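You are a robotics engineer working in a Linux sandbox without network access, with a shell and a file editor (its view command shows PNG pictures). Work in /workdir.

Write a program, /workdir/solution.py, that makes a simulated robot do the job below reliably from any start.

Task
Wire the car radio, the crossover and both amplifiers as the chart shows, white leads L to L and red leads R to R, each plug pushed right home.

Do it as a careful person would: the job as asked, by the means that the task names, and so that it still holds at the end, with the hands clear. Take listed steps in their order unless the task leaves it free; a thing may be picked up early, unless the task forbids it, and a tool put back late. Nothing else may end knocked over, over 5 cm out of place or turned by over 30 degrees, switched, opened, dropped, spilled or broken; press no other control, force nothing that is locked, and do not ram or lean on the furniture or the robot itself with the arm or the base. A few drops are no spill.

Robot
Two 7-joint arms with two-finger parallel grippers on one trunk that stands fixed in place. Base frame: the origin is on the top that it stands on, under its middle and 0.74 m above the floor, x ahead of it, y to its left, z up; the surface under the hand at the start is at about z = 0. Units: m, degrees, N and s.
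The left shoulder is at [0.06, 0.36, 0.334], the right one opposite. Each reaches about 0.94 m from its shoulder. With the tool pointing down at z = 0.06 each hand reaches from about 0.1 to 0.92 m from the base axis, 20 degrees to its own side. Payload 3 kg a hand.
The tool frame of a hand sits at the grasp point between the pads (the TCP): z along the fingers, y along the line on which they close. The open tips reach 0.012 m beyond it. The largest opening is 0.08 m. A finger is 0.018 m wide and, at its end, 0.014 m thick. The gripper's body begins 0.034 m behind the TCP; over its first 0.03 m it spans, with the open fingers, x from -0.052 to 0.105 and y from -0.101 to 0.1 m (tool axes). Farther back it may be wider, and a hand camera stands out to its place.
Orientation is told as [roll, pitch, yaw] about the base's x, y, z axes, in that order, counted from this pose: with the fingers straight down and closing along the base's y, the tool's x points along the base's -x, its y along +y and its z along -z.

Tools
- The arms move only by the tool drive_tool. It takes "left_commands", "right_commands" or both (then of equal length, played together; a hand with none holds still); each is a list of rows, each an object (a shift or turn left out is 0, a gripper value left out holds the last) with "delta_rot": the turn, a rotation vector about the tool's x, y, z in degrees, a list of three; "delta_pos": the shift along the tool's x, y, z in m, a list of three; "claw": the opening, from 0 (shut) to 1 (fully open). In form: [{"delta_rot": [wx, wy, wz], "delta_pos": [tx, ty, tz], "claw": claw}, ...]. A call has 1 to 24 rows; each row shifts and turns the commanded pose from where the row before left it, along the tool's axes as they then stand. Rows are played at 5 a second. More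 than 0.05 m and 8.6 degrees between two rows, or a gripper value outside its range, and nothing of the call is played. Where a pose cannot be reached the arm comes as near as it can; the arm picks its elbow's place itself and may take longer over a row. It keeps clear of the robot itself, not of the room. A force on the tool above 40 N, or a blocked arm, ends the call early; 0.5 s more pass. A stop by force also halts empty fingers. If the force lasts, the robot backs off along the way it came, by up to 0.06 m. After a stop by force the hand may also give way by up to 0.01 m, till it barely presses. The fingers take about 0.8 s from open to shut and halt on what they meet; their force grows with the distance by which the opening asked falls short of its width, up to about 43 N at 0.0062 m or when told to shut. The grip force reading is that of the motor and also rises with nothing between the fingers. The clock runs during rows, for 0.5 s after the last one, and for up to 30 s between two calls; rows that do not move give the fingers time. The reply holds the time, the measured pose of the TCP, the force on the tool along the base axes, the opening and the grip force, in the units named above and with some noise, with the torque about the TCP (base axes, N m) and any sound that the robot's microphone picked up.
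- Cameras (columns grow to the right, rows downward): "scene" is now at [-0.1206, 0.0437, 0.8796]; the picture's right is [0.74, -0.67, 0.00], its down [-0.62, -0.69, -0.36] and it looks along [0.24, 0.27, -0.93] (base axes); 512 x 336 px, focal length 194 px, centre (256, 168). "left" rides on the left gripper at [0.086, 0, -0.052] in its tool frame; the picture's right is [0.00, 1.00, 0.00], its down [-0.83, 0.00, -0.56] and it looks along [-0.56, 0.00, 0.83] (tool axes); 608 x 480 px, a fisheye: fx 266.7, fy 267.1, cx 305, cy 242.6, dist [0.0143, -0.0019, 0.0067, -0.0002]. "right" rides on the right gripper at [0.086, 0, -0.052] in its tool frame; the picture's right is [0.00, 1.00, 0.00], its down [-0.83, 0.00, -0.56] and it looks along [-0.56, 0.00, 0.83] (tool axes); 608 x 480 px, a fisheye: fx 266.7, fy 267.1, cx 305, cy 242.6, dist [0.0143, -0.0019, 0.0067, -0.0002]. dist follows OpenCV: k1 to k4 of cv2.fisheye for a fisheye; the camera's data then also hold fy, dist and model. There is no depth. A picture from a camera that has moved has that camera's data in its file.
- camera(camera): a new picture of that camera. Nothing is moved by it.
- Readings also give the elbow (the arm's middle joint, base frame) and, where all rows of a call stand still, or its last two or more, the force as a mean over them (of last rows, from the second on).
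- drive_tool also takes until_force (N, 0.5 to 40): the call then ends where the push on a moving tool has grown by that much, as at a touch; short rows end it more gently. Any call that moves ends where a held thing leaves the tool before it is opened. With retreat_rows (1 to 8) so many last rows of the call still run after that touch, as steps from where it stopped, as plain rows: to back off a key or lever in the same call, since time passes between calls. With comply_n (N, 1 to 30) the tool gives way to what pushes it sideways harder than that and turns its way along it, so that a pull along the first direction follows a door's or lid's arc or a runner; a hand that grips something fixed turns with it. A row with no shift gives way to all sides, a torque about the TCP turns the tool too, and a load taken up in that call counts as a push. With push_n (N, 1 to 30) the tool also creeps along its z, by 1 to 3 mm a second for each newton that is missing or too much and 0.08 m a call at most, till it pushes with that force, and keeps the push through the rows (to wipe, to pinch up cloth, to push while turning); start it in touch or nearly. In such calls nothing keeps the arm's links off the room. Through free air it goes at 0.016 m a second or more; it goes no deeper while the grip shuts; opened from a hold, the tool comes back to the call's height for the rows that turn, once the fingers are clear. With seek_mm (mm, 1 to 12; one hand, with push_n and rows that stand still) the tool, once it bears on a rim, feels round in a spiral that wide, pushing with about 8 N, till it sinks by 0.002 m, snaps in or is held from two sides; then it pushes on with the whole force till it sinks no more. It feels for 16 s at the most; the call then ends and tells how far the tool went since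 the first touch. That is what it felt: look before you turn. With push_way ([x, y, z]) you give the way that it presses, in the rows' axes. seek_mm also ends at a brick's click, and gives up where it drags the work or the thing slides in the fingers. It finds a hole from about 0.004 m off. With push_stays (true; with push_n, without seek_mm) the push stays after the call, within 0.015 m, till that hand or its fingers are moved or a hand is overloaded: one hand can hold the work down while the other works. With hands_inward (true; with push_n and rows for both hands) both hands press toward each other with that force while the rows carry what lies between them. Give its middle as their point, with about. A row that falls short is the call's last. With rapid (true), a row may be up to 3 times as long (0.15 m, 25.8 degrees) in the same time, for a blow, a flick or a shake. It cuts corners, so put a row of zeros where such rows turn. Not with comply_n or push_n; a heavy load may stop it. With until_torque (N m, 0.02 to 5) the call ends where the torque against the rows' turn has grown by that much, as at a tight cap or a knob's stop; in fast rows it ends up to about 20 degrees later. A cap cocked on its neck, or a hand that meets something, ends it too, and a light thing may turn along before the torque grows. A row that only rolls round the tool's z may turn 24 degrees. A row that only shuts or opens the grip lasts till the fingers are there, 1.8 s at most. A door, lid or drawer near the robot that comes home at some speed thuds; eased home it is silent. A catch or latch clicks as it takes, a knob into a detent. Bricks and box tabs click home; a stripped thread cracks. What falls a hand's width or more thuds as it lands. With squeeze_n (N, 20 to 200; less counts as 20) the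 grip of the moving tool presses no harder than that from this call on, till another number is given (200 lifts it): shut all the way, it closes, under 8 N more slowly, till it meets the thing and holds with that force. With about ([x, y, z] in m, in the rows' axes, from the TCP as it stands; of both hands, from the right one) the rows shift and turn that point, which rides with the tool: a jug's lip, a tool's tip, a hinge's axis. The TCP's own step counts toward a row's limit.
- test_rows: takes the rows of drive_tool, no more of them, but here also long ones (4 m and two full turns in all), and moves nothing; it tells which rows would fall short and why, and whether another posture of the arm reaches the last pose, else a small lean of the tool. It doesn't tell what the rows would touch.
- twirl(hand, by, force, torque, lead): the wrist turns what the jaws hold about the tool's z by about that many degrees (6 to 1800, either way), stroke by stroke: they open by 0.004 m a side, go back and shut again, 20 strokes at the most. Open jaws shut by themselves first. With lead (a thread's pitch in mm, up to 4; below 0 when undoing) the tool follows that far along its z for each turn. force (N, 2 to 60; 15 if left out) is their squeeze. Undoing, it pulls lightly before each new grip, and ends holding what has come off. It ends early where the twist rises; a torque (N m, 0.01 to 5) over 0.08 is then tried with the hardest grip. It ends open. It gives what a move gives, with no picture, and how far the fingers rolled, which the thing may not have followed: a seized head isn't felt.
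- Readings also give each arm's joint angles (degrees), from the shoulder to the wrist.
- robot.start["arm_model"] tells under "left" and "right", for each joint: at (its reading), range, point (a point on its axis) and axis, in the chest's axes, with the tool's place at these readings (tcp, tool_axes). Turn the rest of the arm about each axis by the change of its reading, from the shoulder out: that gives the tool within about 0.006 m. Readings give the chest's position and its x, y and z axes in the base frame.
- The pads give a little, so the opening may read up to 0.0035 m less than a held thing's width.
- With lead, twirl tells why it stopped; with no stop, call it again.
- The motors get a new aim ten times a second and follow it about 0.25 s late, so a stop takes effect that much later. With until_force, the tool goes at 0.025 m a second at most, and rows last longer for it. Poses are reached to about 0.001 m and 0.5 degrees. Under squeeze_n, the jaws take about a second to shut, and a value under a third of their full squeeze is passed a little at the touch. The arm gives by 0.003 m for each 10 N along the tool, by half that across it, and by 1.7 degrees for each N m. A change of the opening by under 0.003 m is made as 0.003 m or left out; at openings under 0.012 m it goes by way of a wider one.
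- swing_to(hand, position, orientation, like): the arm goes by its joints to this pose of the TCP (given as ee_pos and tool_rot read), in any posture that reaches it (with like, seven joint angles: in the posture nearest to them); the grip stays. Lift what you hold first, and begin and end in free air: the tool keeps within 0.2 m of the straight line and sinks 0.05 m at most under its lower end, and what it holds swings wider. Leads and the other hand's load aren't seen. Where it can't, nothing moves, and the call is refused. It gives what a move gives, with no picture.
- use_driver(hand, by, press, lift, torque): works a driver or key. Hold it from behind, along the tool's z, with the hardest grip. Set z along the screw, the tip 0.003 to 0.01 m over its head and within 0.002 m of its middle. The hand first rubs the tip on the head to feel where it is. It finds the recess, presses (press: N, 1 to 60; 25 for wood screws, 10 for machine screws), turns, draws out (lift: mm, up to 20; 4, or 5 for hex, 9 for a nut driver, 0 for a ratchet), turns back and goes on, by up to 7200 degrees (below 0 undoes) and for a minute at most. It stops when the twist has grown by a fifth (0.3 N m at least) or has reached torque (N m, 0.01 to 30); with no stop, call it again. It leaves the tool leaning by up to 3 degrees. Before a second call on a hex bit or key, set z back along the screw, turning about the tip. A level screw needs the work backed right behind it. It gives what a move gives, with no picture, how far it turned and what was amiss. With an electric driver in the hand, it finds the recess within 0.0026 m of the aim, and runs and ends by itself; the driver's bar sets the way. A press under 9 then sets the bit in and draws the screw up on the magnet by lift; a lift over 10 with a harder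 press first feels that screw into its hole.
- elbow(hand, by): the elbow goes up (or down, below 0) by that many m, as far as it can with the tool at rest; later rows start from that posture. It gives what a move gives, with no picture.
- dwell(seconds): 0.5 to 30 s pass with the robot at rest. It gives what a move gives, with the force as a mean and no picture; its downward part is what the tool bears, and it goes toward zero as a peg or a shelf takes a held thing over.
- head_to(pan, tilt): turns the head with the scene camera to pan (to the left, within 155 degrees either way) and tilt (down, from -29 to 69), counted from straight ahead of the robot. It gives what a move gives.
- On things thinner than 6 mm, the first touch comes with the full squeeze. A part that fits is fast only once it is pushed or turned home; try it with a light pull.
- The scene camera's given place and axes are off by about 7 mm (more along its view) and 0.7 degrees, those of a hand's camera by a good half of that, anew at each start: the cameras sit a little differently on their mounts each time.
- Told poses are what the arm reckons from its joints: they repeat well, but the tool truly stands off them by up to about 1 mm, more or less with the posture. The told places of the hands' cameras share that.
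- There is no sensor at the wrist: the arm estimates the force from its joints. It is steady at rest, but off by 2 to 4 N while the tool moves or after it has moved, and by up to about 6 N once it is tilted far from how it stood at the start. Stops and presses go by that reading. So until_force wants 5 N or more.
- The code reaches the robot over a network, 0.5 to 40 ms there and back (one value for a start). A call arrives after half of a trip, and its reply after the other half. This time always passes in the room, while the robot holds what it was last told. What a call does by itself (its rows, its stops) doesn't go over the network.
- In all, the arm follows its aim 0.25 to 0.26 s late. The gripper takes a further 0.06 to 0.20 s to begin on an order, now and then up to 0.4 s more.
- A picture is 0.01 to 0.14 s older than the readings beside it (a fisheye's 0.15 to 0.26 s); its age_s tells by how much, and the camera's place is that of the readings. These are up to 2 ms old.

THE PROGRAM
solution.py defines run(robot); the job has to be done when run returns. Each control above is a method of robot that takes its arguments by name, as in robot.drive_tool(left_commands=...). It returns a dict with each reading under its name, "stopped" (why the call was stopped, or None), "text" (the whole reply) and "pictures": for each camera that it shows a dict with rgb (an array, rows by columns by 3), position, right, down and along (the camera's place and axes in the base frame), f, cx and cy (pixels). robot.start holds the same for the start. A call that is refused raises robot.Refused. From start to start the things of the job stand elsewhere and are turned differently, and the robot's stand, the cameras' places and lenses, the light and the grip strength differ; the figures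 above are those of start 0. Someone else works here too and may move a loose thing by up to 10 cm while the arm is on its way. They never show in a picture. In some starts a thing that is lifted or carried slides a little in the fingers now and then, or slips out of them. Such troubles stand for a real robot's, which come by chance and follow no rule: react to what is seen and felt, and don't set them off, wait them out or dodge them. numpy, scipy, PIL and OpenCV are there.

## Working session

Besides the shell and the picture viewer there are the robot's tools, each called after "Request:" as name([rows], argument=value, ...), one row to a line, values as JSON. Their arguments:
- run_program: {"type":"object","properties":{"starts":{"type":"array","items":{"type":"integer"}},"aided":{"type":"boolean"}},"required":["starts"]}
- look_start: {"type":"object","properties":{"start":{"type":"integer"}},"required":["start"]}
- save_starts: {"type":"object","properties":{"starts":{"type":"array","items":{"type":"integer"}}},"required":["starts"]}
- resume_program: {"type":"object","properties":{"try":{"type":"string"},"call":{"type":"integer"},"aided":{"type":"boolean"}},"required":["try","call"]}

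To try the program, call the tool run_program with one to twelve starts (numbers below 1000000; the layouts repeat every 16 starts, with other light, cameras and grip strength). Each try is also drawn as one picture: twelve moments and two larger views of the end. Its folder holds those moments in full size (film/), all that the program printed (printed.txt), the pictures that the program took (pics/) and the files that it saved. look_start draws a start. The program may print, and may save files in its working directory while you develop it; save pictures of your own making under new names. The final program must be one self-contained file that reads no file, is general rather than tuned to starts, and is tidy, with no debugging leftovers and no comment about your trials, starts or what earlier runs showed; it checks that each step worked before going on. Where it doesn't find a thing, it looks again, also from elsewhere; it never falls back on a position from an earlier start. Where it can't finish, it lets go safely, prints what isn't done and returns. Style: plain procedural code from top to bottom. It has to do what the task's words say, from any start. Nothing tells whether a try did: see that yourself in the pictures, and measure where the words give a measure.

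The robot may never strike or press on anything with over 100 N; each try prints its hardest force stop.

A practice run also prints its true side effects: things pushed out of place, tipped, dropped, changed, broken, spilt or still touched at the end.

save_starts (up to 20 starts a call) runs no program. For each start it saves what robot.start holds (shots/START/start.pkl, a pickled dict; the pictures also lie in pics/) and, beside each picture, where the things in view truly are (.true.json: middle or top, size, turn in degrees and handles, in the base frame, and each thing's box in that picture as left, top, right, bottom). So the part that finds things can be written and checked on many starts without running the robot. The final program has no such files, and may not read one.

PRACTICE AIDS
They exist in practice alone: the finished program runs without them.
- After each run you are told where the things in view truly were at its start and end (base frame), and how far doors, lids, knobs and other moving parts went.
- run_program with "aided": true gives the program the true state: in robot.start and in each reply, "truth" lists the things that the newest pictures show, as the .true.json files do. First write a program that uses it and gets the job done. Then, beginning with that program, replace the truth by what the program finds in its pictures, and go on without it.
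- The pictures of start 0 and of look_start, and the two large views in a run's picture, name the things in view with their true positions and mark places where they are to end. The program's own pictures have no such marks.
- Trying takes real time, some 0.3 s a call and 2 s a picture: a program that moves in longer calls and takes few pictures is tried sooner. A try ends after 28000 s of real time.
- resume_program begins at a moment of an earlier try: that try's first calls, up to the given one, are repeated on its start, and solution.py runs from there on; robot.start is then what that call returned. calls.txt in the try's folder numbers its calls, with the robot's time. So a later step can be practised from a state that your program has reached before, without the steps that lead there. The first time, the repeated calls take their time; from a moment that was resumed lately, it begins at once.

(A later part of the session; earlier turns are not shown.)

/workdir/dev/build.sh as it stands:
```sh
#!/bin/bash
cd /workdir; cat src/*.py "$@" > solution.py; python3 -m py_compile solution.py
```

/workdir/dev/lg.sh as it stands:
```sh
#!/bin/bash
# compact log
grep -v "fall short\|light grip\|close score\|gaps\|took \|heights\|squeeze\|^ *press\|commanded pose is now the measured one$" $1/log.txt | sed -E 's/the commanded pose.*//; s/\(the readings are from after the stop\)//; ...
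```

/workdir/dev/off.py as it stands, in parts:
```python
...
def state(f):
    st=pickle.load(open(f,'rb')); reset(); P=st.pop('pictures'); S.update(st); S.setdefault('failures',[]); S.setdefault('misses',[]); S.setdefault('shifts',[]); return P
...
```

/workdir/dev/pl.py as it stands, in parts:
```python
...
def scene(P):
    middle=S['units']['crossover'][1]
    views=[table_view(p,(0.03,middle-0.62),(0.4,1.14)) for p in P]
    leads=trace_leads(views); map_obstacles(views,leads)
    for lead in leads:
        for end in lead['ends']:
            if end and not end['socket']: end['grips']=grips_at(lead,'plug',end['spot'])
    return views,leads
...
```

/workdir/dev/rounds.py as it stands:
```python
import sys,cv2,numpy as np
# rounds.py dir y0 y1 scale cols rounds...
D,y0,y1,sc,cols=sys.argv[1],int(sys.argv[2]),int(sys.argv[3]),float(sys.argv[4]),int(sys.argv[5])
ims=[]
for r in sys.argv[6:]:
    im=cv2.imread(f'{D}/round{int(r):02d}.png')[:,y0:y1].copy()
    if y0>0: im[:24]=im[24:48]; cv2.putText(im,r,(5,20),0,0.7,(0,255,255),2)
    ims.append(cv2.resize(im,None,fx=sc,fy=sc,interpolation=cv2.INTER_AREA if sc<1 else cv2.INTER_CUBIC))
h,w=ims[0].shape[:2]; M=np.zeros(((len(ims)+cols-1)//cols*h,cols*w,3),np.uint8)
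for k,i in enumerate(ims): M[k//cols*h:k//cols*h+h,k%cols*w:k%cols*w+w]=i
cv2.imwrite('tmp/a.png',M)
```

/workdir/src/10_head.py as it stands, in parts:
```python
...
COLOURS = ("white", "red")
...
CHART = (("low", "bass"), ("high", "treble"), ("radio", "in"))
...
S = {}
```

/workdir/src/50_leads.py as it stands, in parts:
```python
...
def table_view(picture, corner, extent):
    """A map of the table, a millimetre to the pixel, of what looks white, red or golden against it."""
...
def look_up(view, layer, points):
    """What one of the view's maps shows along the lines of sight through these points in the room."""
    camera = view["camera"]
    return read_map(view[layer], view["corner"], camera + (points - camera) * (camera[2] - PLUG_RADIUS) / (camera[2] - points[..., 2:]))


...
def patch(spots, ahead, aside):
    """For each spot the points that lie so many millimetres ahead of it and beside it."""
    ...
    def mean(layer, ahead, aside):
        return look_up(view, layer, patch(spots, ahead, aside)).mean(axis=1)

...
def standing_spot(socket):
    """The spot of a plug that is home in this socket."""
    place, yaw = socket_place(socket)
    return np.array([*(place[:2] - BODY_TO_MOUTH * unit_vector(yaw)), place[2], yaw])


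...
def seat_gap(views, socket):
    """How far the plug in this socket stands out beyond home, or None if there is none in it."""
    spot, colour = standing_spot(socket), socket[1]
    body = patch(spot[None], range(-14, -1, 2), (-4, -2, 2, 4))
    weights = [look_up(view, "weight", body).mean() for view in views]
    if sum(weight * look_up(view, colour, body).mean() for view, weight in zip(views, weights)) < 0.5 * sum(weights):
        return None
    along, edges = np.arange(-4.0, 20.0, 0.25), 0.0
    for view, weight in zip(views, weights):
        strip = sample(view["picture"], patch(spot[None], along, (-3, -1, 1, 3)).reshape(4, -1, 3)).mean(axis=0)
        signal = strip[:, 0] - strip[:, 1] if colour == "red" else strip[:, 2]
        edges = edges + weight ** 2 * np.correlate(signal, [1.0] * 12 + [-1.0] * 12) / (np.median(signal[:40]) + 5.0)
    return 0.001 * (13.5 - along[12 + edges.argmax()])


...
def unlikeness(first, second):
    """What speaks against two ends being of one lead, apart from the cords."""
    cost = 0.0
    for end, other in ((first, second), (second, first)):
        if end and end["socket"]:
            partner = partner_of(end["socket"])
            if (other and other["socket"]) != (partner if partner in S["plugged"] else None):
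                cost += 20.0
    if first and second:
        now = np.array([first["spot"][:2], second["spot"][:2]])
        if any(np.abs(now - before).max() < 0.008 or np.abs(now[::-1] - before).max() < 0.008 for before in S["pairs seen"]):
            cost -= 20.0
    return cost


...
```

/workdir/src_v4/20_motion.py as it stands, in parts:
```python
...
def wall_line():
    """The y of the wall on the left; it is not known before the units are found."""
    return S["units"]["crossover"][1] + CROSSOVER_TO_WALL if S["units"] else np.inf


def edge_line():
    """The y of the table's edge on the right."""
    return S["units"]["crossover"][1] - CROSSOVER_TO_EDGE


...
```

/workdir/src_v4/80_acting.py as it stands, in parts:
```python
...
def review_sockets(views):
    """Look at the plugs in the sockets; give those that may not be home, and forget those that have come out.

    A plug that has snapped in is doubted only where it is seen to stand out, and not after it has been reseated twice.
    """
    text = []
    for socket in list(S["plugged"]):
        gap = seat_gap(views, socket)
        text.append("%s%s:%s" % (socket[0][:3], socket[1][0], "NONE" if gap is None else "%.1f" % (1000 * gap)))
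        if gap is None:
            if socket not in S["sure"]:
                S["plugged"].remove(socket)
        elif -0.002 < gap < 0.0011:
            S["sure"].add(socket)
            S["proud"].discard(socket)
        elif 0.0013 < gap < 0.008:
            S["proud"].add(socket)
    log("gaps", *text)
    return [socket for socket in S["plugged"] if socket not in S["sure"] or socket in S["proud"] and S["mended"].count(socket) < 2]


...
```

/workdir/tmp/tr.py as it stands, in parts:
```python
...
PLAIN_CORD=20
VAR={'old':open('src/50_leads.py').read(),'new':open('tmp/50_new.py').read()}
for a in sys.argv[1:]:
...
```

```bash
cd /workdir && sed -i 's/views=\[table_view(p,(0.03,middle-0.62),(0.4,1.14)) for p in P\]/views=[table_view(p,(0.03,edge_line()),(0.4,wall_line()-edge_line())) for p in P]/' dev/pl.py && cat dev/off.py && dev/lg.sh runs/029_start30 200 | tail -50
```

```text
import sys,glob,json,pickle,time,os
import numpy as np, cv2
os.chdir('/workdir')
for f in sorted(glob.glob('src/*.py')): exec(compile(open(f).read(),f,'exec'))
def raw(png):
    p=json.load(open(png[:-4]+'.json')); p['rgb']=cv2.imread(png)[...,::-1].copy(); return p
def pic(png): return prepared(raw(png),png[:-4].split('_')[-1])
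def save(f,rgb): cv2.imwrite(f,np.ascontiguousarray(np.clip(rgb,0,255).astype(np.uint8)[...,::-1]))
def gam(im,g=0.6): return (255*(np.clip(im,0,255)/255.)**g).astype(np.uint8)
def reset(): S.clear(); S.update(mount={c:np.zeros(6) for c in ('left','right','scene')},units={},plugged={})
def tile(ims,cols):
    h=max(i.shape[0] for i in ims); w=max(i.shape[1] for i in ims); M=np.zeros(((len(ims)+cols-1)//cols*h,cols*w,3),np.uint8)
    for k,i in enumerate(ims): M[k//cols*h:k//cols*h+i.shape[0],k%cols*w:k%cols*w+i.shape[1]]=i
    return M
DATA=sorted(glob.glob('runs/009_*')+glob.glob('runs/010_*'),key=lambda d:int(d.split('start')[1]))
CAL=pickle.load(open('tmp/cal.pkl','rb'))
def load(D):
    reset(); S['units'].update(CAL[D][0]); S['mount'].update(CAL[D][1])
    return [pic(f) for f in sorted(f for f in glob.glob(D+'/pics/*.png') if '/000' not in f)]
def state(f):
    st=pickle.load(open(f,'rb')); reset(); P=st.pop('pictures'); S.update(st); S.setdefault('failures',[]); S.setdefault('misses',[]); S.setdefault('shifts',[]); return P
def mosaic(P,rows=420,z=0.006):
    middle=S['units']['crossover'][1]
    grid=level_grid((0.03,middle-0.62),(rows,1140),0.001,z)
    nearest=np.argmin([np.linalg.norm(grid-p['position'],axis=-1) for p in P],axis=0)
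    return gam(np.choose(nearest[...,None],[sample(p,grid) for p in P]),0.7).copy()
25 t=1322 c752 in8 left plug [0.041,0.687,0.014,162.6] cost 4.6 PLUG radio/red [0.36,0.5,0.02] | w12 w17 w24 r27 r80 r80
 no grip [ 0.0002 -0.0003 -0.0002] 0.0026
26 t=1357 c775 in8 left cord b0.04 [0.08,0.644,0.014,24] [0,180,9,0] cost 4.9 shift radio/red [0.28,0.66,54] | w11 w15 w22 r26 r80 r80
27 t=1404 c800 in8 left cord b0.27 [0.198,0.626,0.012,-101.8] cost 3.4 shift in/red [0.36,0.43,-41.8] | w11 w16 w22 r27 r80 r11
28 t=1432 c817 in8 left cord b0.29 [0.207,0.641,0.012,37.2] [0,180,0,0] cost 3.9 shift in/red [0.36,0.44,97.2] | w12 w17 w22 r25 r80 r10
29 t=1455 c834 in8 left cord b0.21 [0.196,0.611,0.014,106.2] [0,0,12,0] cost 3.9 shift radio/red [0.12,0.66,46.2] | w10 w16 w22 r25 r80 r11
30 t=1514 c859 in8 left cord b0.16 [0.178,0.595,0.014,38.6] [0,0,12,0] cost 5.4 shift in/red [0.35,0.49,38.6] | w13 w15 w23 r28 r80 r10
31 t=1569 c885 in8 left plug [0.249,0.693,0.014,121.8] cost 0.2 PLUG radio/red [0.36,0.5,0.02] | w12 w16 w23 r25 r80 r7
 levelled at 0.0127 0.0112 18.5
32 t=1648 c936 in9 left plug [0.284,0.594,0.013,-18] [0,180,0,0] cost 0.2 PLUG in/red [0.36,0.34,-180.02] | w13 w18 w23 r29 r80 r11
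 levelled at 0.0125 0.0112 17.7
33 t=1719 c984 in10 | w12 w18 w23 r80 r80 r4
34 t=1746 c999 in10 right plug [0.351,0.131,0.016,61.8] [0,0,0,-5] cost 6.9 shift bass/red [0.26,0.09,1.8] | w11 w18 w24 r80 r80 r80
35 t=1765 c1016 in10 | w11 w19 w23 r27 r80 r80
36 t=1784 c1029 in10 | w11 w18 w22 r80 r75 r6
37 t=1813 c1044 in10 right plug [0.349,0.132,0.016,64.8] [0,0,0,-5] cost 7.5 shift bass/red [0.26,0.09,4.8] | w11 w19 w22 r80 r80 r80
 no grip [ 0.0014 -0.0002 0.001 ] 0.0029
38 t=1839 c1066 in10 | w12 w18 w23 r28 r80 r80
39 t=1858 c1079 in10 | w11 w16 w23 r28 r80 r80
40 t=1879 c1092 in10 | w12 w18 w24 r27 r80 r80
 put right ('high','red') False
 ! call 1098 t=1896.0 drive_tool heard pop
41 t=1924 c1118 in9 left cord b0.19 [0.311,-0.153,0.012,32.097] [0,-30,0,0] cost 7.5 shift high/red [0.17,0.08,-117.9] | w10 w19 w23 r26 r80 r80
 no grip [ 0.0001 -0.0006 0.0036] 0.0163
42 t=1960 c1140 in9 left cord b0.23 [0.284,-0.182,0.012,0.097] cost 9.1 shift high/red [0.23,0.12,-149.9] | w11 w18 w24 r27 r80 r80
43 t=2023 c1167 in9 right plug [0.334,0.252,0.015,34.8] [0,0,0,-2.5] cost 0.5 PLUG high/red [0.36,0.26,-0.02] | w10 w18 w80 r80 r80 r6
 levelled at 0.0177 0.0106 19.5
 push -14.7:0 -12.3:0 -10.6:1 -10.6:5 -10.5:9 -10.4:12
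 seek None [12.5 -0.7 2.3] the held thing left the tool; the comma
 push -1.6:0 0.4:0
44 t=2095 c1223 in9 right plug [0.351,0.261,0.016,36] [0,0,0,-5] cost 0.7 PLUG high/red [0.36,0.26,-0.02] | w12 w18 w18 r80 r80 r5
 levelled at 0.0190 0.0102 18.1
 carry ended stopped in row 1 (right hand): the held thing left the tool;
45 t=2139 c1258 in9 left plug [0.352,0.26,0.016,36] [0,0,0,-5] cost 0.7 PLUG high/red [0.36,0.26,-0.02] | w12 w18 w80 r80 r78 r6
 levelled at 0.0141 0.0106 29.2
46 t=2197 c1309 in10 | w11 w19 w80 r80 r80 r6
47 t=2216 c1322 in10 | w12 w18 w80 r80 r80 r6
48 t=2235 c1335 in10 | w11 w17 w80 r80 r80 r6
49 t=2256 c1348 in10 | w12 w19 w80 r80 r80 r6
50 t=2286 c1363 in10 left plug [0.37,-0.006,0.017,-36.2] [0,-20,0,8] cost 8.2 shift low/red [0.26,-0.02,-36.2] | w10 w18 w80 r80 r80 r7
 no grip [-0.0006 -0.0001 0.0069] 0.0218
51 t=2319 c1385 in10 left plug [0.37,-0.006,0.017,-35] [0,-20,0,8] cost 9.7 shift bass/red [0.26,-0.02,-35] | w13 w17 w80 r80 r80 r6
 no grip [ 0.0002 -0.0002 0.0063] 0.0218
52 t=2343 c1405 in10 | w12 w19 w80 r80 r80 r6
53 t=2364 c1418 in10 | w12 w19 w80 r80 r80 r7
54 t=2383 c1431 in10 | w12 w17 w80 r80 r78 r6
55 t=2403 c1444 in10 | w13 w19 w80 r80 r80 r6
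56 t=2423 c1457 in10 | w13 w17 w80 r80 r80 r6
57 t=2443 c1470 in10 | w11 w17 w80 r80 r80 r5
58 t=2464 c1483 in10 | w13 w18 w80 r80 r80 r6
```

```bash
cd /workdir && for r in 33 35 38 47 55; do echo "== $r"; python3 dev/pl.py runs/029_start30/state$r.pkl 2 3; done; python3 dev/rounds.py runs/029_start30 0 1212 0.62 2 1 24 33 38 46 58
```

```text
== 33
course 32.8 red
  job ('bass', 'red') [ 0.35   0.025  0.014 76.2  ] turn -76 effort 4.0 []
  job ('low', 'red') [ 0.338  0.024  0.006 64.2  ] turn -64 effort 4.0 []
      left cord b0.28 [0.26, -0.16, -90.8] st[0, 0, 0] g1.1 cost 1.8 shift bass/red -> [0.26, 0.07, 63.42]
      left cord b0.32 [0.27, -0.12, -115.8] st[0, 0, 0] g1.3 cost 2.2 shift bass/red -> [0.24, 0.07, 90.58]
      left cord b0.26 [0.3, -0.18, -135.8] st[0, 0, 0] g1.1 cost 2.2 shift low/red -> [0.26, 0.02, 78.9]
course 34.6 red
  job ('low', 'red') [ 0.35   0.025  0.014 76.2  ] turn -76 effort 4.0 []
  job ('bass', 'red') [ 0.338  0.024  0.006 64.2  ] turn 295 effort 4.0 []
      left cord b0.28 [0.26, -0.16, -90.8] st[0, 0, 0] g1.1 cost 1.8 shift low/red -> [0.26, 0.07, 63.42]
      left cord b0.32 [0.27, -0.12, -115.8] st[0, 0, 0] g1.3 cost 2.2 shift low/red -> [0.24, 0.07, 90.58]
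      left cord b0.26 [0.27, -0.17, -242.8] st[180, 0, 0] g1.2 cost 2.4 shift low/red -> [0.26, 0.05, 67.01]
== 35
== 38
== 47
course 31.9 red
  job ('bass', 'red') [  0.372  -0.005   0.007 343.8  ] turn 16 effort 4.0 []
  job ('low', 'red') [0.367 0.02  0.005 8.4  ] turn -8 effort 4.0 []
      left cord b0.27 [0.17, 0.05, -229.2] st[0, 0, 0] g1.1 cost 2.1 shift low/red -> [0.26, 0.02, 80.38]
      left cord b0.09 [0.29, 0.02, -14.2] st[0, 0, 0] g0.6 cost 2.5 shift low/red -> [0.26, 0.04, 2.29]
      right cord b0.09 [0.29, 0.02, -14.2] st[0, 0, 0] g0.6 cost 2.5 shift low/red -> [0.26, 0.04, 2.29]
course 34.5 red
  job ('low', 'red') [  0.372  -0.005   0.007 343.8  ] turn -343 effort 4.0 []
  job ('bass', 'red') [0.367 0.02  0.005 8.4  ] turn -8 effort 4.0 []
      left cord b0.27 [0.17, 0.05, -229.2] st[0, 0, 0] g1.1 cost 2.1 shift bass/red -> [0.26, 0.02, 80.38]
      right cord b0.20 [0.21, 0.09, -9.2] st[0, 0, 0] g0.9 cost 2.3 shift bass/red -> [0.16, 0.16, 96.22]
      left cord b0.09 [0.29, 0.02, -14.2] st[0, 0, 0] g0.6 cost 2.5 shift bass/red -> [0.26, 0.04, 2.29]
== 55
course 31.9 red
  job ('low', 'red') [  0.371  -0.005   0.008 343.8  ] turn 16 effort 4.0 []
  job ('bass', 'red') [0.367 0.02  0.005 7.2  ] turn -7 effort 4.0 []
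      left cord b0.28 [0.17, 0.05, -220.8] st[0, 0, 0] g1.1 cost 2.1 shift low/red -> [0.26, 0.06, 434.05]
      right cord b0.28 [0.17, 0.05, 139.2] st[0, 0, 0] g1.1 cost 2.2 shift low/red -> [0.22, -0.12, 284.05]
      left cord b0.30 [0.22, 0.08, -220.8] st[0, 0, 0] g1.2 cost 2.2 shift bass/red -> [0.26, 0.08, 67.84]
course 34.7 red
  job ('bass', 'red') [  0.371  -0.005   0.008 343.8  ] turn 16 effort 4.0 []
  job ('low', 'red') [0.367 0.02  0.005 7.2  ] turn -367 effort 4.0 []
      left cord b0.28 [0.17, 0.05, -220.8] st[0, 0, 0] g1.1 cost 2.1 shift bass/red -> [0.26, 0.06, 434.05]
      right cord b0.28 [0.17, 0.05, 139.2] st[0, 0, 0] g1.1 cost 2.2 shift bass/red -> [0.24, -0.08, 284.05]
      right cord b0.32 [0.21, 0.03, 163.2] st[0, 0, 0] g1.3 cost 2.2 shift bass/red -> [0.26, -0.1, 287.28]
```

View /workdir/tmp/a.png

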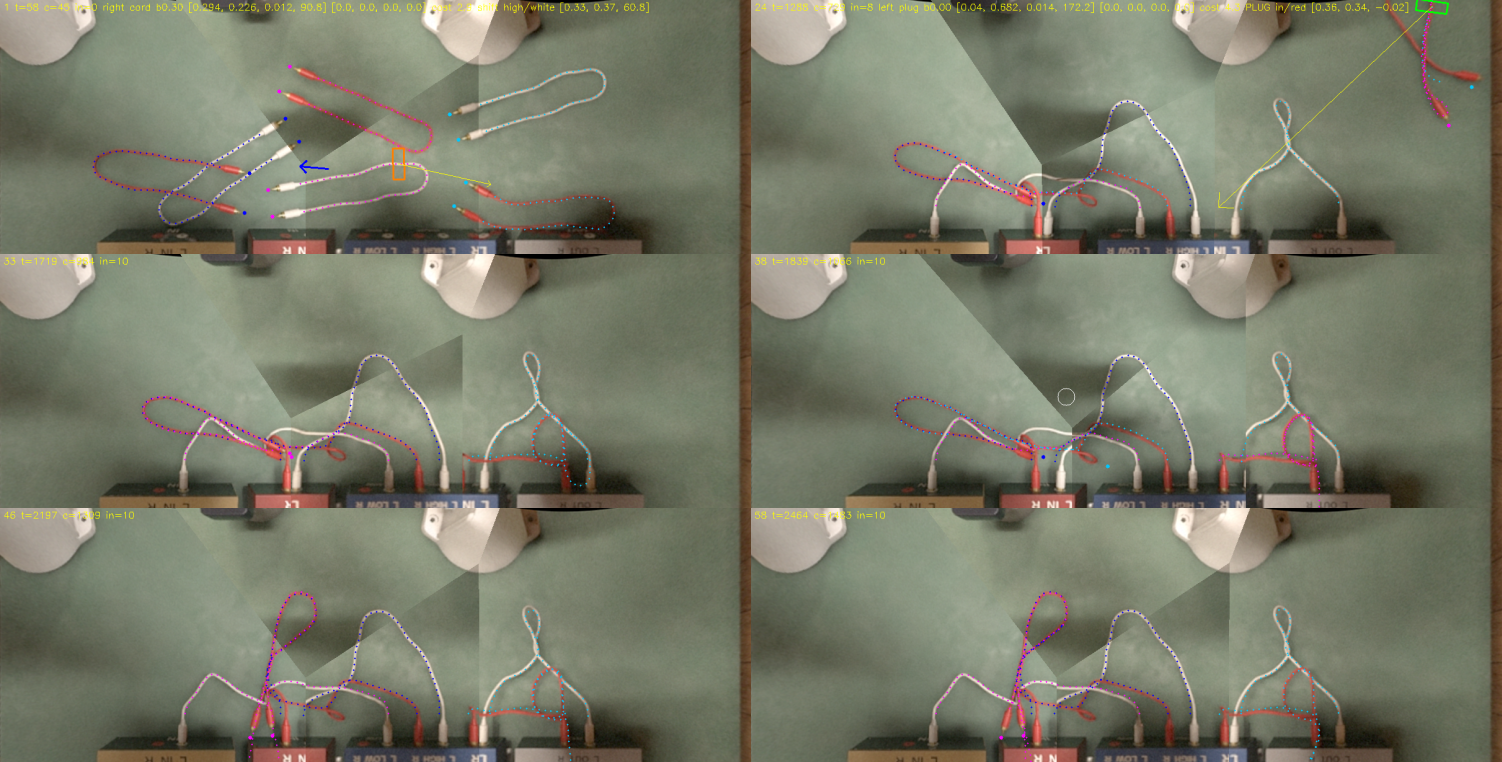

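```bash
cd /workdir && python3 - <<'E'
p='src/50_leads.py'; s=open(p).read()
old='''                cost += 20.0
'''
assert s.count(old)==1; s=s.replace(old,'''                cost += 40.0
''')
open(p,'w').write(s)
E
for r in 34 35 36 38 39 40; do echo "== $r"; python3 dev/pl.py runs/029_start30/state$r.pkl 1 3; done
```

```text
== 34
course 33.4 red
  job ('low', 'red') [ 0.351  0.025  0.013 76.2  ] turn -76 effort 4.0 []
  job ('bass', 'red') [ 0.351  0.131  0.015 61.8  ] turn -61 effort 3.7 [('l', -118, 0, 3.7), ('l', 61, 0, 3.7), ('r', 241, 0, 3.7), ('r', 61, 0, 3.6)]
      left cord b0.28 [0.26, -0.15, -93.8] st[0, 0, 0] g1.1 cost 1.8 shift low/red -> [0.26, 0.06, 62.43]
      left cord b0.30 [0.26, -0.14, -99.2] st[180, 0, 0] g1.3 cost 2.1 shift bass/red -> [0.26, 0.09, 71.67]
      left cord b0.32 [0.27, -0.11, -107.8] st[0, 0, 0] g1.3 cost 2.2 shift low/red -> [0.24, 0.06, 89.72]
== 35
course 33.5 red
  job ('low', 'red') [ 0.35   0.029  0.017 76.8  ] turn -76 effort 4.0 []
  job ('bass', 'red') [ 0.35   0.133  0.018 64.8  ] turn -64 effort 4.0 [('l', -105, 0, 5.5), ('l', 44, 0, 5.8), ('r', 244, 0, 5.7), ('r', 74, 0, 5.3)]
      left cord b0.30 [0.26, -0.14, -107.2] st[180, 0, 0] g1.3 cost 2.1 shift bass/red -> [0.26, 0.09, 71.92]
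      left cord b0.30 [0.26, -0.14, -100.2] st[0, 0, 0] g1.2 cost 2.1 shift low/red -> [0.24, 0.03, 92.26]
      left cord b0.26 [0.27, -0.17, -54.2] st[0, 0, 0] g1.1 cost 2.2 shift low/red -> [0.26, 0.05, 67.4]
== 36
course 32.8 red
  job ('bass', 'red') [ 0.35   0.026  0.014 76.8  ] turn -76 effort 4.0 []
  job ('low', 'red') [ 0.338  0.024  0.006 63.   ] turn -63 effort 4.0 []
      left cord b0.28 [0.26, -0.16, -94.0] st[0, 0, 0] g1.1 cost 1.8 shift bass/red -> [0.26, 0.07, 63.79]
      left cord b0.32 [0.27, -0.12, -117.0] st[0, 0, 0] g1.3 cost 2.2 shift bass/red -> [0.24, 0.07, 90.25]
      left cord b0.26 [0.3, -0.17, -134.0] st[0, 0, 0] g1.1 cost 2.2 shift low/red -> [0.26, 0.02, 78.94]
== 38
course 33.2 red
  job ('bass', 'red') [ 0.351  0.026  0.013 77.4  ] turn -77 effort 4.0 []
  job ('low', 'red') [ 0.357  0.133  0.015 60.   ] turn -60 effort 2.3 [('l', -120, 0, 2.2), ('l', 50, 0, 2.5), ('r', 239, 0, 2.2), ('r', 60, -9, 2.4)]
      left cord b0.29 [0.26, -0.14, -106.6] st[0, 0, 0] g1.2 cost 1.9 shift bass/red -> [0.26, 0.07, 62.15]
      left cord b0.30 [0.26, -0.14, -103.0] st[180, 0, 0] g1.3 cost 2.1 shift low/red -> [0.26, 0.09, 70.88]
      left cord b0.33 [0.28, -0.1, -112.6] st[0, 0, 0] g1.3 cost 2.2 shift bass/red -> [0.24, 0.07, 89.43]
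== 39
course 32.9 red
  job ('low', 'red') [ 0.351  0.026  0.013 76.8  ] turn -76 effort 4.0 []
  job ('bass', 'red') [ 0.357  0.131  0.013 63.6  ] turn -63 effort 0.9 [('l', -116, 0, 0.9), ('l', 63, 0, 0.9), ('r', 243, 0, 0.9), ('r', 63, 0, 0.8)]
      left cord b0.30 [0.26, -0.13, -100.2] st[0, 0, 0] g1.2 cost 2.0 shift low/red -> [0.28, 0.07, 61.4]
      left cord b0.26 [0.26, -0.17, -59.2] st[0, 0, 0] g1.1 cost 2.2 shift low/red -> [0.26, 0.05, 66.66]
      left cord b0.26 [0.26, -0.17, -239.2] st[180, 0, 0] g1.2 cost 2.4 shift low/red -> [0.26, 0.05, 66.66]
== 40
course 32.9 red
  job ('low', 'red') [ 0.35   0.026  0.014 76.2  ] turn -76 effort 4.0 []
  job ('bass', 'red') [ 0.357  0.132  0.013 63.6  ] turn -63 effort 1.0 [('l', -116, 0, 1.1), ('l', 63, 0, 1.1), ('r', 243, 0, 1.1), ('r', 63, 0, 0.9)]
      left cord b0.30 [0.26, -0.13, -101.8] st[0, 0, 0] g1.2 cost 2.1 shift low/red -> [0.26, 0.09, 90.96]
      left cord b0.26 [0.26, -0.17, -69.8] st[0, 0, 0] g1.1 cost 2.2 shift low/red -> [0.26, 0.05, 66.01]
      left cord b0.26 [0.26, -0.17, -249.8] st[180, 0, 0] g1.2 cost 2.4 shift low/red -> [0.26, 0.05, 66.01]
```

```bash
cd /workdir && cat dev/mkstate.py dev/resume.py; python3 dev/mkstate.py runs/029_start30/state33.pkl > tmp/state.py; echo "ROUNDS = 30" >> tmp/state.py; dev/build.sh dev/debug.py tmp/state.py dev/resume.py dev/watch.py; sed -n 980,986p runs/029_start30/calls.txt | cut -c1-150
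```

```text
import sys,pickle,numpy as np
np.set_printoptions(precision=7,legacy='1.25')
st=pickle.load(open(sys.argv[1],'rb')); st.pop('pictures'); print('# calls',st.pop('calls',0),file=sys.stderr)
if len(sys.argv)>2: st.update(failures=[],misses=[])
print('from numpy import array\nSTATE =',repr(st))

class Enough(Exception): pass
plain_show = show
def show(views, leads, plan):
    plain_show(views, leads, plan)
    if DBG["round"] > ROUNDS: raise Enough
def run(robot):
    S.update(STATE); S.update(robot=robot, reply=robot.start); S.setdefault("shifts", []); S.setdefault("mended", [])
    try: print(wire_up())
    except Enough: pass
980 1716.8 s dwell
981 1716.8 s camera
982 1718.7 s swing_to
983 1719.8 s dwell
984 1719.8 s camera
985 1727.1 s swing_to
986 1729.3 s swing_to# calls 984
```

Request:
resume_program(try="029_start30", call=983)

```text
start 30: the program ran to its end; ended at 2067 s after 213 calls; force stops 5, the hardest at 40 N; side effects: none; picture: runs/030_start30/film.png
truly, at the start (base frame, m): white audio lead middle [0.186, 0.466, 0.003]; white plug middle [0.205, 0.336, 0.006], turned 7.0 degrees; white plug middle [0.247, 0.35, 0.006], turned 6.0 degrees; red audio lead middle [0.374, 0.475, 0.003]; red plug middle [0.337, 0.361, 0.006], turned 159.0 degrees; red plug middle [0.376, 0.341, 0.006], turned -32.0 degrees; white audio lead middle [0.329, 0.175, 0.003]; white plug middle [0.331, 0.044, 0.006], turned -1.0 degrees; white plug middle [0.374, 0.052, 0.006], turned -2.0 degrees; red audio lead middle [0.22, 0.187, 0.003]; red plug middle [0.148, 0.078, 0.006], turned 169.0 degrees; red plug middle [0.188, 0.06, 0.006], turned -36.0 degrees; white audio lead middle [0.326, -0.076, 0.003]; white plug middle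 [0.236, 0.02, 0.006], turned 5.0 degrees; white plug middle [0.274, 0.043, 0.006], turned 23.0 degrees; red audio lead middle [0.309, -0.171, 0.004]
truly, at the end (base frame, m): white audio lead middle [0.259, 0.285, 0.021]; white plug middle [0.386, 0.374, 0.032], turned -99.0 degrees; white plug middle [0.347, 0.155, 0.006], turned -130.0 degrees; red audio lead middle [0.105, 0.707, 0.011]; red plug middle [0.218, 0.669, 0.006], turned -88.0 degrees; red plug middle [0.206, 0.778, 0.006], turned -30.0 degrees; white audio lead middle [0.278, 0.191, 0.012]; white plug middle [0.386, 0.073, 0.032], turned -93.0 degrees; white plug middle [0.386, 0.292, 0.032], turned -85.0 degrees; red audio lead middle [0.335, 0.119, 0.018]; red plug middle [0.386, 0.036, 0.032], turned 90.0 degrees; red plug middle [0.386, 0.255, 0.032], turned 95.0 degrees; white audio lead middle [0.305, 0.042, 0.023]; white plug middle [0.386, 0.21, 0.031], turned -136.0 degrees; white plug middle [0.386, -0.118, 0.032], turned -90.0 degrees; red audio lead middle [0.294, 0.008, 0.017]
[]
```

```bash
cd /workdir && dev/lg.sh runs/030_start30 200; cat runs/030_start30/printed.txt | tail -3; python3 dev/rounds.py runs/030_start30 0 1212 0.62 2 1 2 3 5 7 9
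```

```text
1 t=1742 c15 in10 left cord b0.27 [0.281,-0.195,0.012,-149] cost 1.8 shift low/red [0.21,-0.22,-149] | w10 w80 w18 r50 r80 r3
2 t=1809 c40 in10 right plug [0.257,-0.044,0.014,79.8] cost 0.1 PLUG bass/red [0.36,-0.15,0.1] | w9 w80 w15 r45 r80 r3
3 t=1878 c81 in11 left plug [0.199,-0.012,0.014,-92.4] [0,180,0,0] cost 0.2 PLUG low/red [0.36,0.17,-180.02] | w10 w80 w17 r47 r80 r4
4 t=1933 c117 in12 | w11 w80 w15 r48 r80 r6
5 t=1953 c130 in12 | w10 w80 w15 r47 r80 r7
6 t=1973 c143 in12 | w12 w80 w17 r49 r80 r6
 put right ('bass','white') True
7 t=2009 c171 in12 | w11 w80 w13 r55 r80 r7
8 t=2029 c184 in12 | w12 w80 w13 r80 r80 r6
 put right ('low','white') True
9 t=2066 c213 in12 | w11 w80 w12 r47 r80 r7
[]
```

View /workdir/tmp/a.png

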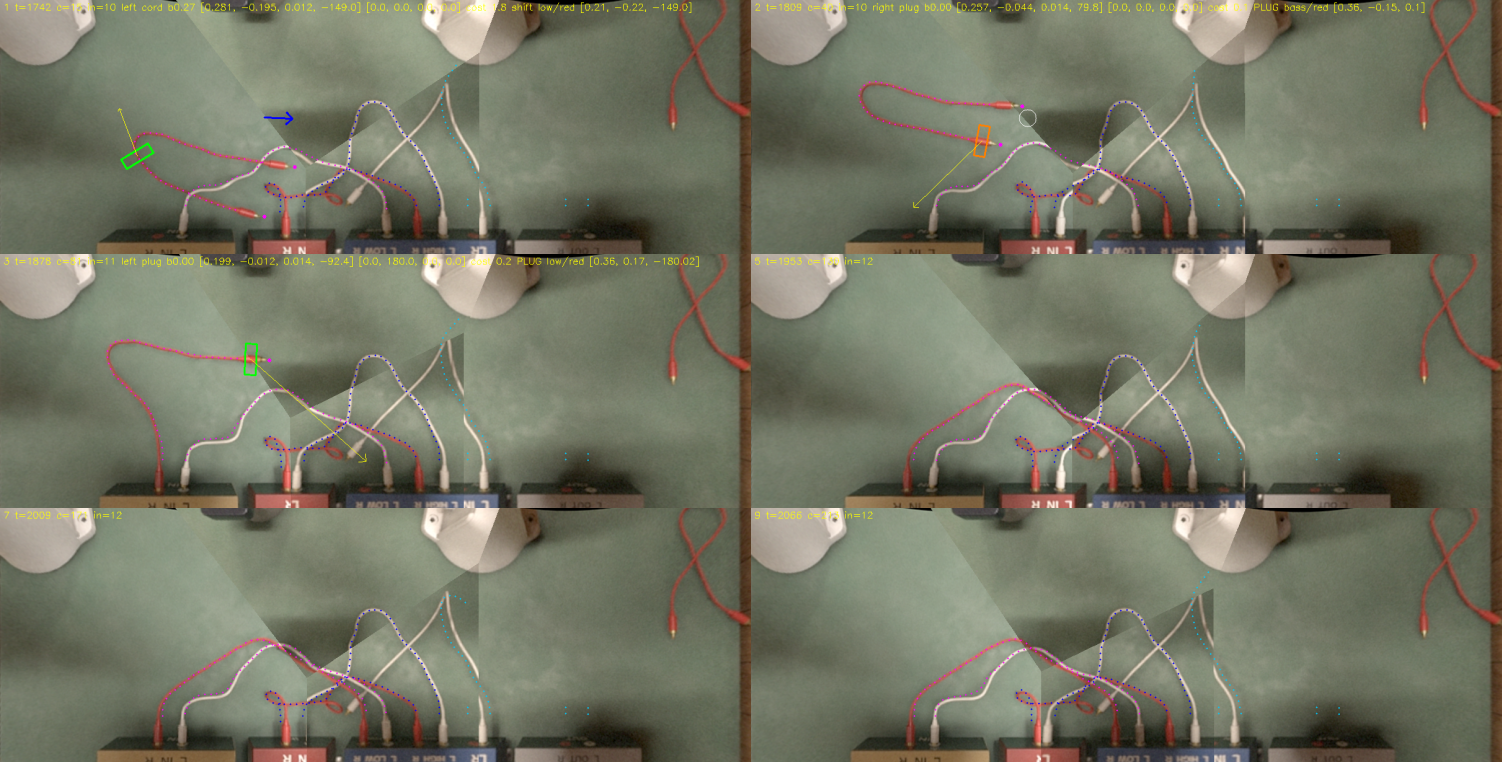

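```bash
cd /workdir && grep "gaps\|push\|put right" runs/030_start30/log.txt | cut -c1-200; cat > tmp/em.py <<'E'
exec(open('dev/off.py').read())
np.set_printoptions(suppress=True,linewidth=200,legacy='1.25')
ALL=[(p,c) for l in CHART for p in l for c in COLOURS]
rows=[]
for f in sys.argv[1:]:
    P=state(f)
    views=[table_view(p,(0.28,edge_line()),(0.15,wall_line()-edge_line())) for p in P]
    for s in ALL:
        spot=standing_spot(s); body=patch(spot[None], range(-14,-1,2),(-4,-2,2,4))
        w=np.array([look_up(v,'weight',body).mean() for v in views])
        own=sum(a*look_up(v,s[1],body).mean() for a,v in zip(w,views))/w.sum()
        cl=sum(a*look_up(v,'clutter',body).mean() for a,v in zip(w,views))/w.sum()
        rows.append((f,s,s in S['plugged'],own,cl))
pickle.dump(rows,open('tmp/em.pkl','wb'))
for flag in (True,False):
    r=[x for x in rows if x[2]==flag]
    print(flag,len(r),'own',np.percentile([x[3] for x in r],[0,1,5,50,95,99,100]).round(2),'clutter',np.percentile([x[4] for x in r],[0,1,5,50,95,99,100]).round(2))
for x in sorted([x for x in rows if x[2]],key=lambda x:x[3])[:8]: print(x)
for x in sorted([x for x in rows if not x[2]],key=lambda x:-x[3])[:8]: print(x)
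E
time python3 tmp/em.py $(ls runs/029_*/state*[02468].pkl)
```

```text
    gaps higw:-0.5 trew:-0.5 inw:-0.5 radw:NONE trer:-0.5 higr:0.0 basw:4.0 loww:5.0 radr:NONE inr:NONE
    gaps higw:-0.5 trew:-0.8 inw:-0.5 radw:NONE trer:-0.5 higr:0.0 basw:4.2 loww:4.5 radr:NONE inr:NONE
    push -14.3:0 -11.9:0 -10.9:3 -9.5:4 -8.5:7 -7.1:9 -6.0:13 -2.4:8* -1.6:11*
    gaps higw:-0.5 trew:-0.5 inw:-0.5 radw:NONE trer:-0.2 higr:-0.2 basw:4.5 loww:4.8 radr:NONE inr:NONE basr:0.8
    push -15.5:1 -14.5:3 -13.0:5 -12.0:9 -8.4:4* -7.5:6* -7.5:11*
    gaps higw:-0.2 trew:-0.5 inw:-0.5 radw:NONE trer:-0.2 higr:0.2 basw:4.0 loww:4.5 radr:NONE inr:NONE basr:-0.5 lowr:0.0
    gaps higw:-0.2 trew:-0.2 inw:-0.5 radw:NONE trer:-0.2 higr:0.5 basw:3.8 loww:5.0 radr:NONE inr:NONE basr:0.0 lowr:-0.2
    gaps higw:-0.5 trew:-0.2 inw:-0.2 radw:NONE trer:-0.5 higr:0.0 basw:4.5 loww:4.5 radr:NONE inr:NONE basr:0.0 lowr:0.0
    put right ('bass', 'white') True
    push -9.6:5 -8.7:9 -7.9:12 -4.0:8* -4.0:12*
    gaps higw:-0.2 trew:-0.5 inw:-0.2 radw:NONE trer:-0.2 higr:0.2 basw:-0.8 loww:4.8 radr:NONE inr:NONE basr:0.0 lowr:0.0
    gaps higw:-0.5 trew:-0.8 inw:-0.5 radw:NONE trer:-0.5 higr:-0.2 basw:-0.8 loww:4.2 radr:NONE inr:NONE basr:-0.5 lowr:-0.8
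    put right ('low', 'white') True
    push -9.0:5 -8.3:10 -7.4:12 -3.6:8* -3.5:14*
    gaps higw:-0.5 trew:-0.5 inw:-0.5 radw:NONE trer:-0.8 higr:-0.2 basw:-0.8 loww:0.5 radr:NONE inr:NONE basr:0.0 lowr:0.2
True 572 own [0.6  0.81 0.86 0.95 0.99 1.   1.  ] clutter [0.78 0.83 0.87 0.95 0.99 1.   1.  ]
False 604 own [0.   0.   0.   0.   0.2  0.44 0.47] clutter [0.   0.   0.   0.   0.24 0.45 0.48]
('runs/029_start24/state26.pkl', ('bass', 'white'), True, 0.60162914, 0.8365673)
('runs/029_start24/state16.pkl', ('low', 'white'), True, 0.7779507, 0.7781627)
('runs/029_start30/state46.pkl', ('low', 'white'), True, 0.790905, 0.854279)
('runs/029_start30/state26.pkl', ('radio', 'white'), True, 0.7917888, 0.8006484)
('runs/029_start30/state40.pkl', ('high', 'red'), True, 0.7975965, 0.8072313)
('runs/029_start30/state34.pkl', ('high', 'red'), True, 0.8116305, 0.8166755)
('runs/029_start30/state52.pkl', ('radio', 'red'), True, 0.81350225, 0.89647895)
('runs/029_start28/state10.pkl', ('radio', 'white'), True, 0.8136583, 0.9344838)
('runs/029_start26/state04.pkl', ('in', 'red'), False, 0.4651768, 0.4796177)
('runs/029_start26/state10.pkl', ('in', 'red'), False, 0.4589408, 0.47473636)
('runs/029_start24/state26.pkl', ('bass', 'red'), False, 0.45326588, 0.45326588)
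('runs/029_start26/state06.pkl', ('in', 'red'), False, 0.4468886, 0.449771)
('runs/029_start26/state18.pkl', ('in', 'red'), False, 0.44469258, 0.44796246)
('runs/029_start26/state08.pkl', ('in', 'red'), False, 0.44456702, 0.4688504)
('runs/029_start26/state12.pkl', ('in', 'red'), False, 0.44342768, 0.44785854)
('runs/029_start26/state14.pkl', ('in', 'red'), False, 0.43221885, 0.45433167)
real	0m26.423s
user	0m26.329s
sys	0m0.623s
```

```bash
cd /workdir && python3 - <<'E'
p='src/50_leads.py'; s=open(p).read()
old='''    if sum(weight * look_up(view, colour, body).mean() for view, weight in zip(views, weights)) < 0.5 * sum(weights):
        return None
'''
new='''    filled = [np.mean([look_up(view, layer, body) for layer in (colour, "clutter")]) for view in views]
    if np.dot(filled, weights) < 0.55 * sum(weights):
        return None
'''
assert s.count(old)==1; s=s.replace(old,new)
open(p,'w').write(s)
p='src/80_acting.py'; s=open(p).read()
old='''            if socket not in S["sure"]:
                S["plugged"].remove(socket)
'''
new='''            if socket not in S["sure"]:
                S["plugged"].remove(socket)
            S["sure"].discard(socket)
'''
assert s.count(old)==1; s=s.replace(old,new)
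old='''    A plug that has snapped in is doubted only where it is seen to stand out, and not after it has been reseated twice.
'''
new='''    A plug that has snapped in is forgotten only when it is missed twice, and is not doubted after it has been reseated twice.
'''
assert s.count(old)==1; s=s.replace(old,new)
open(p,'w').write(s)
E
dev/build.sh dev/debug.py dev/watch.py
```

```text
(no output)
```

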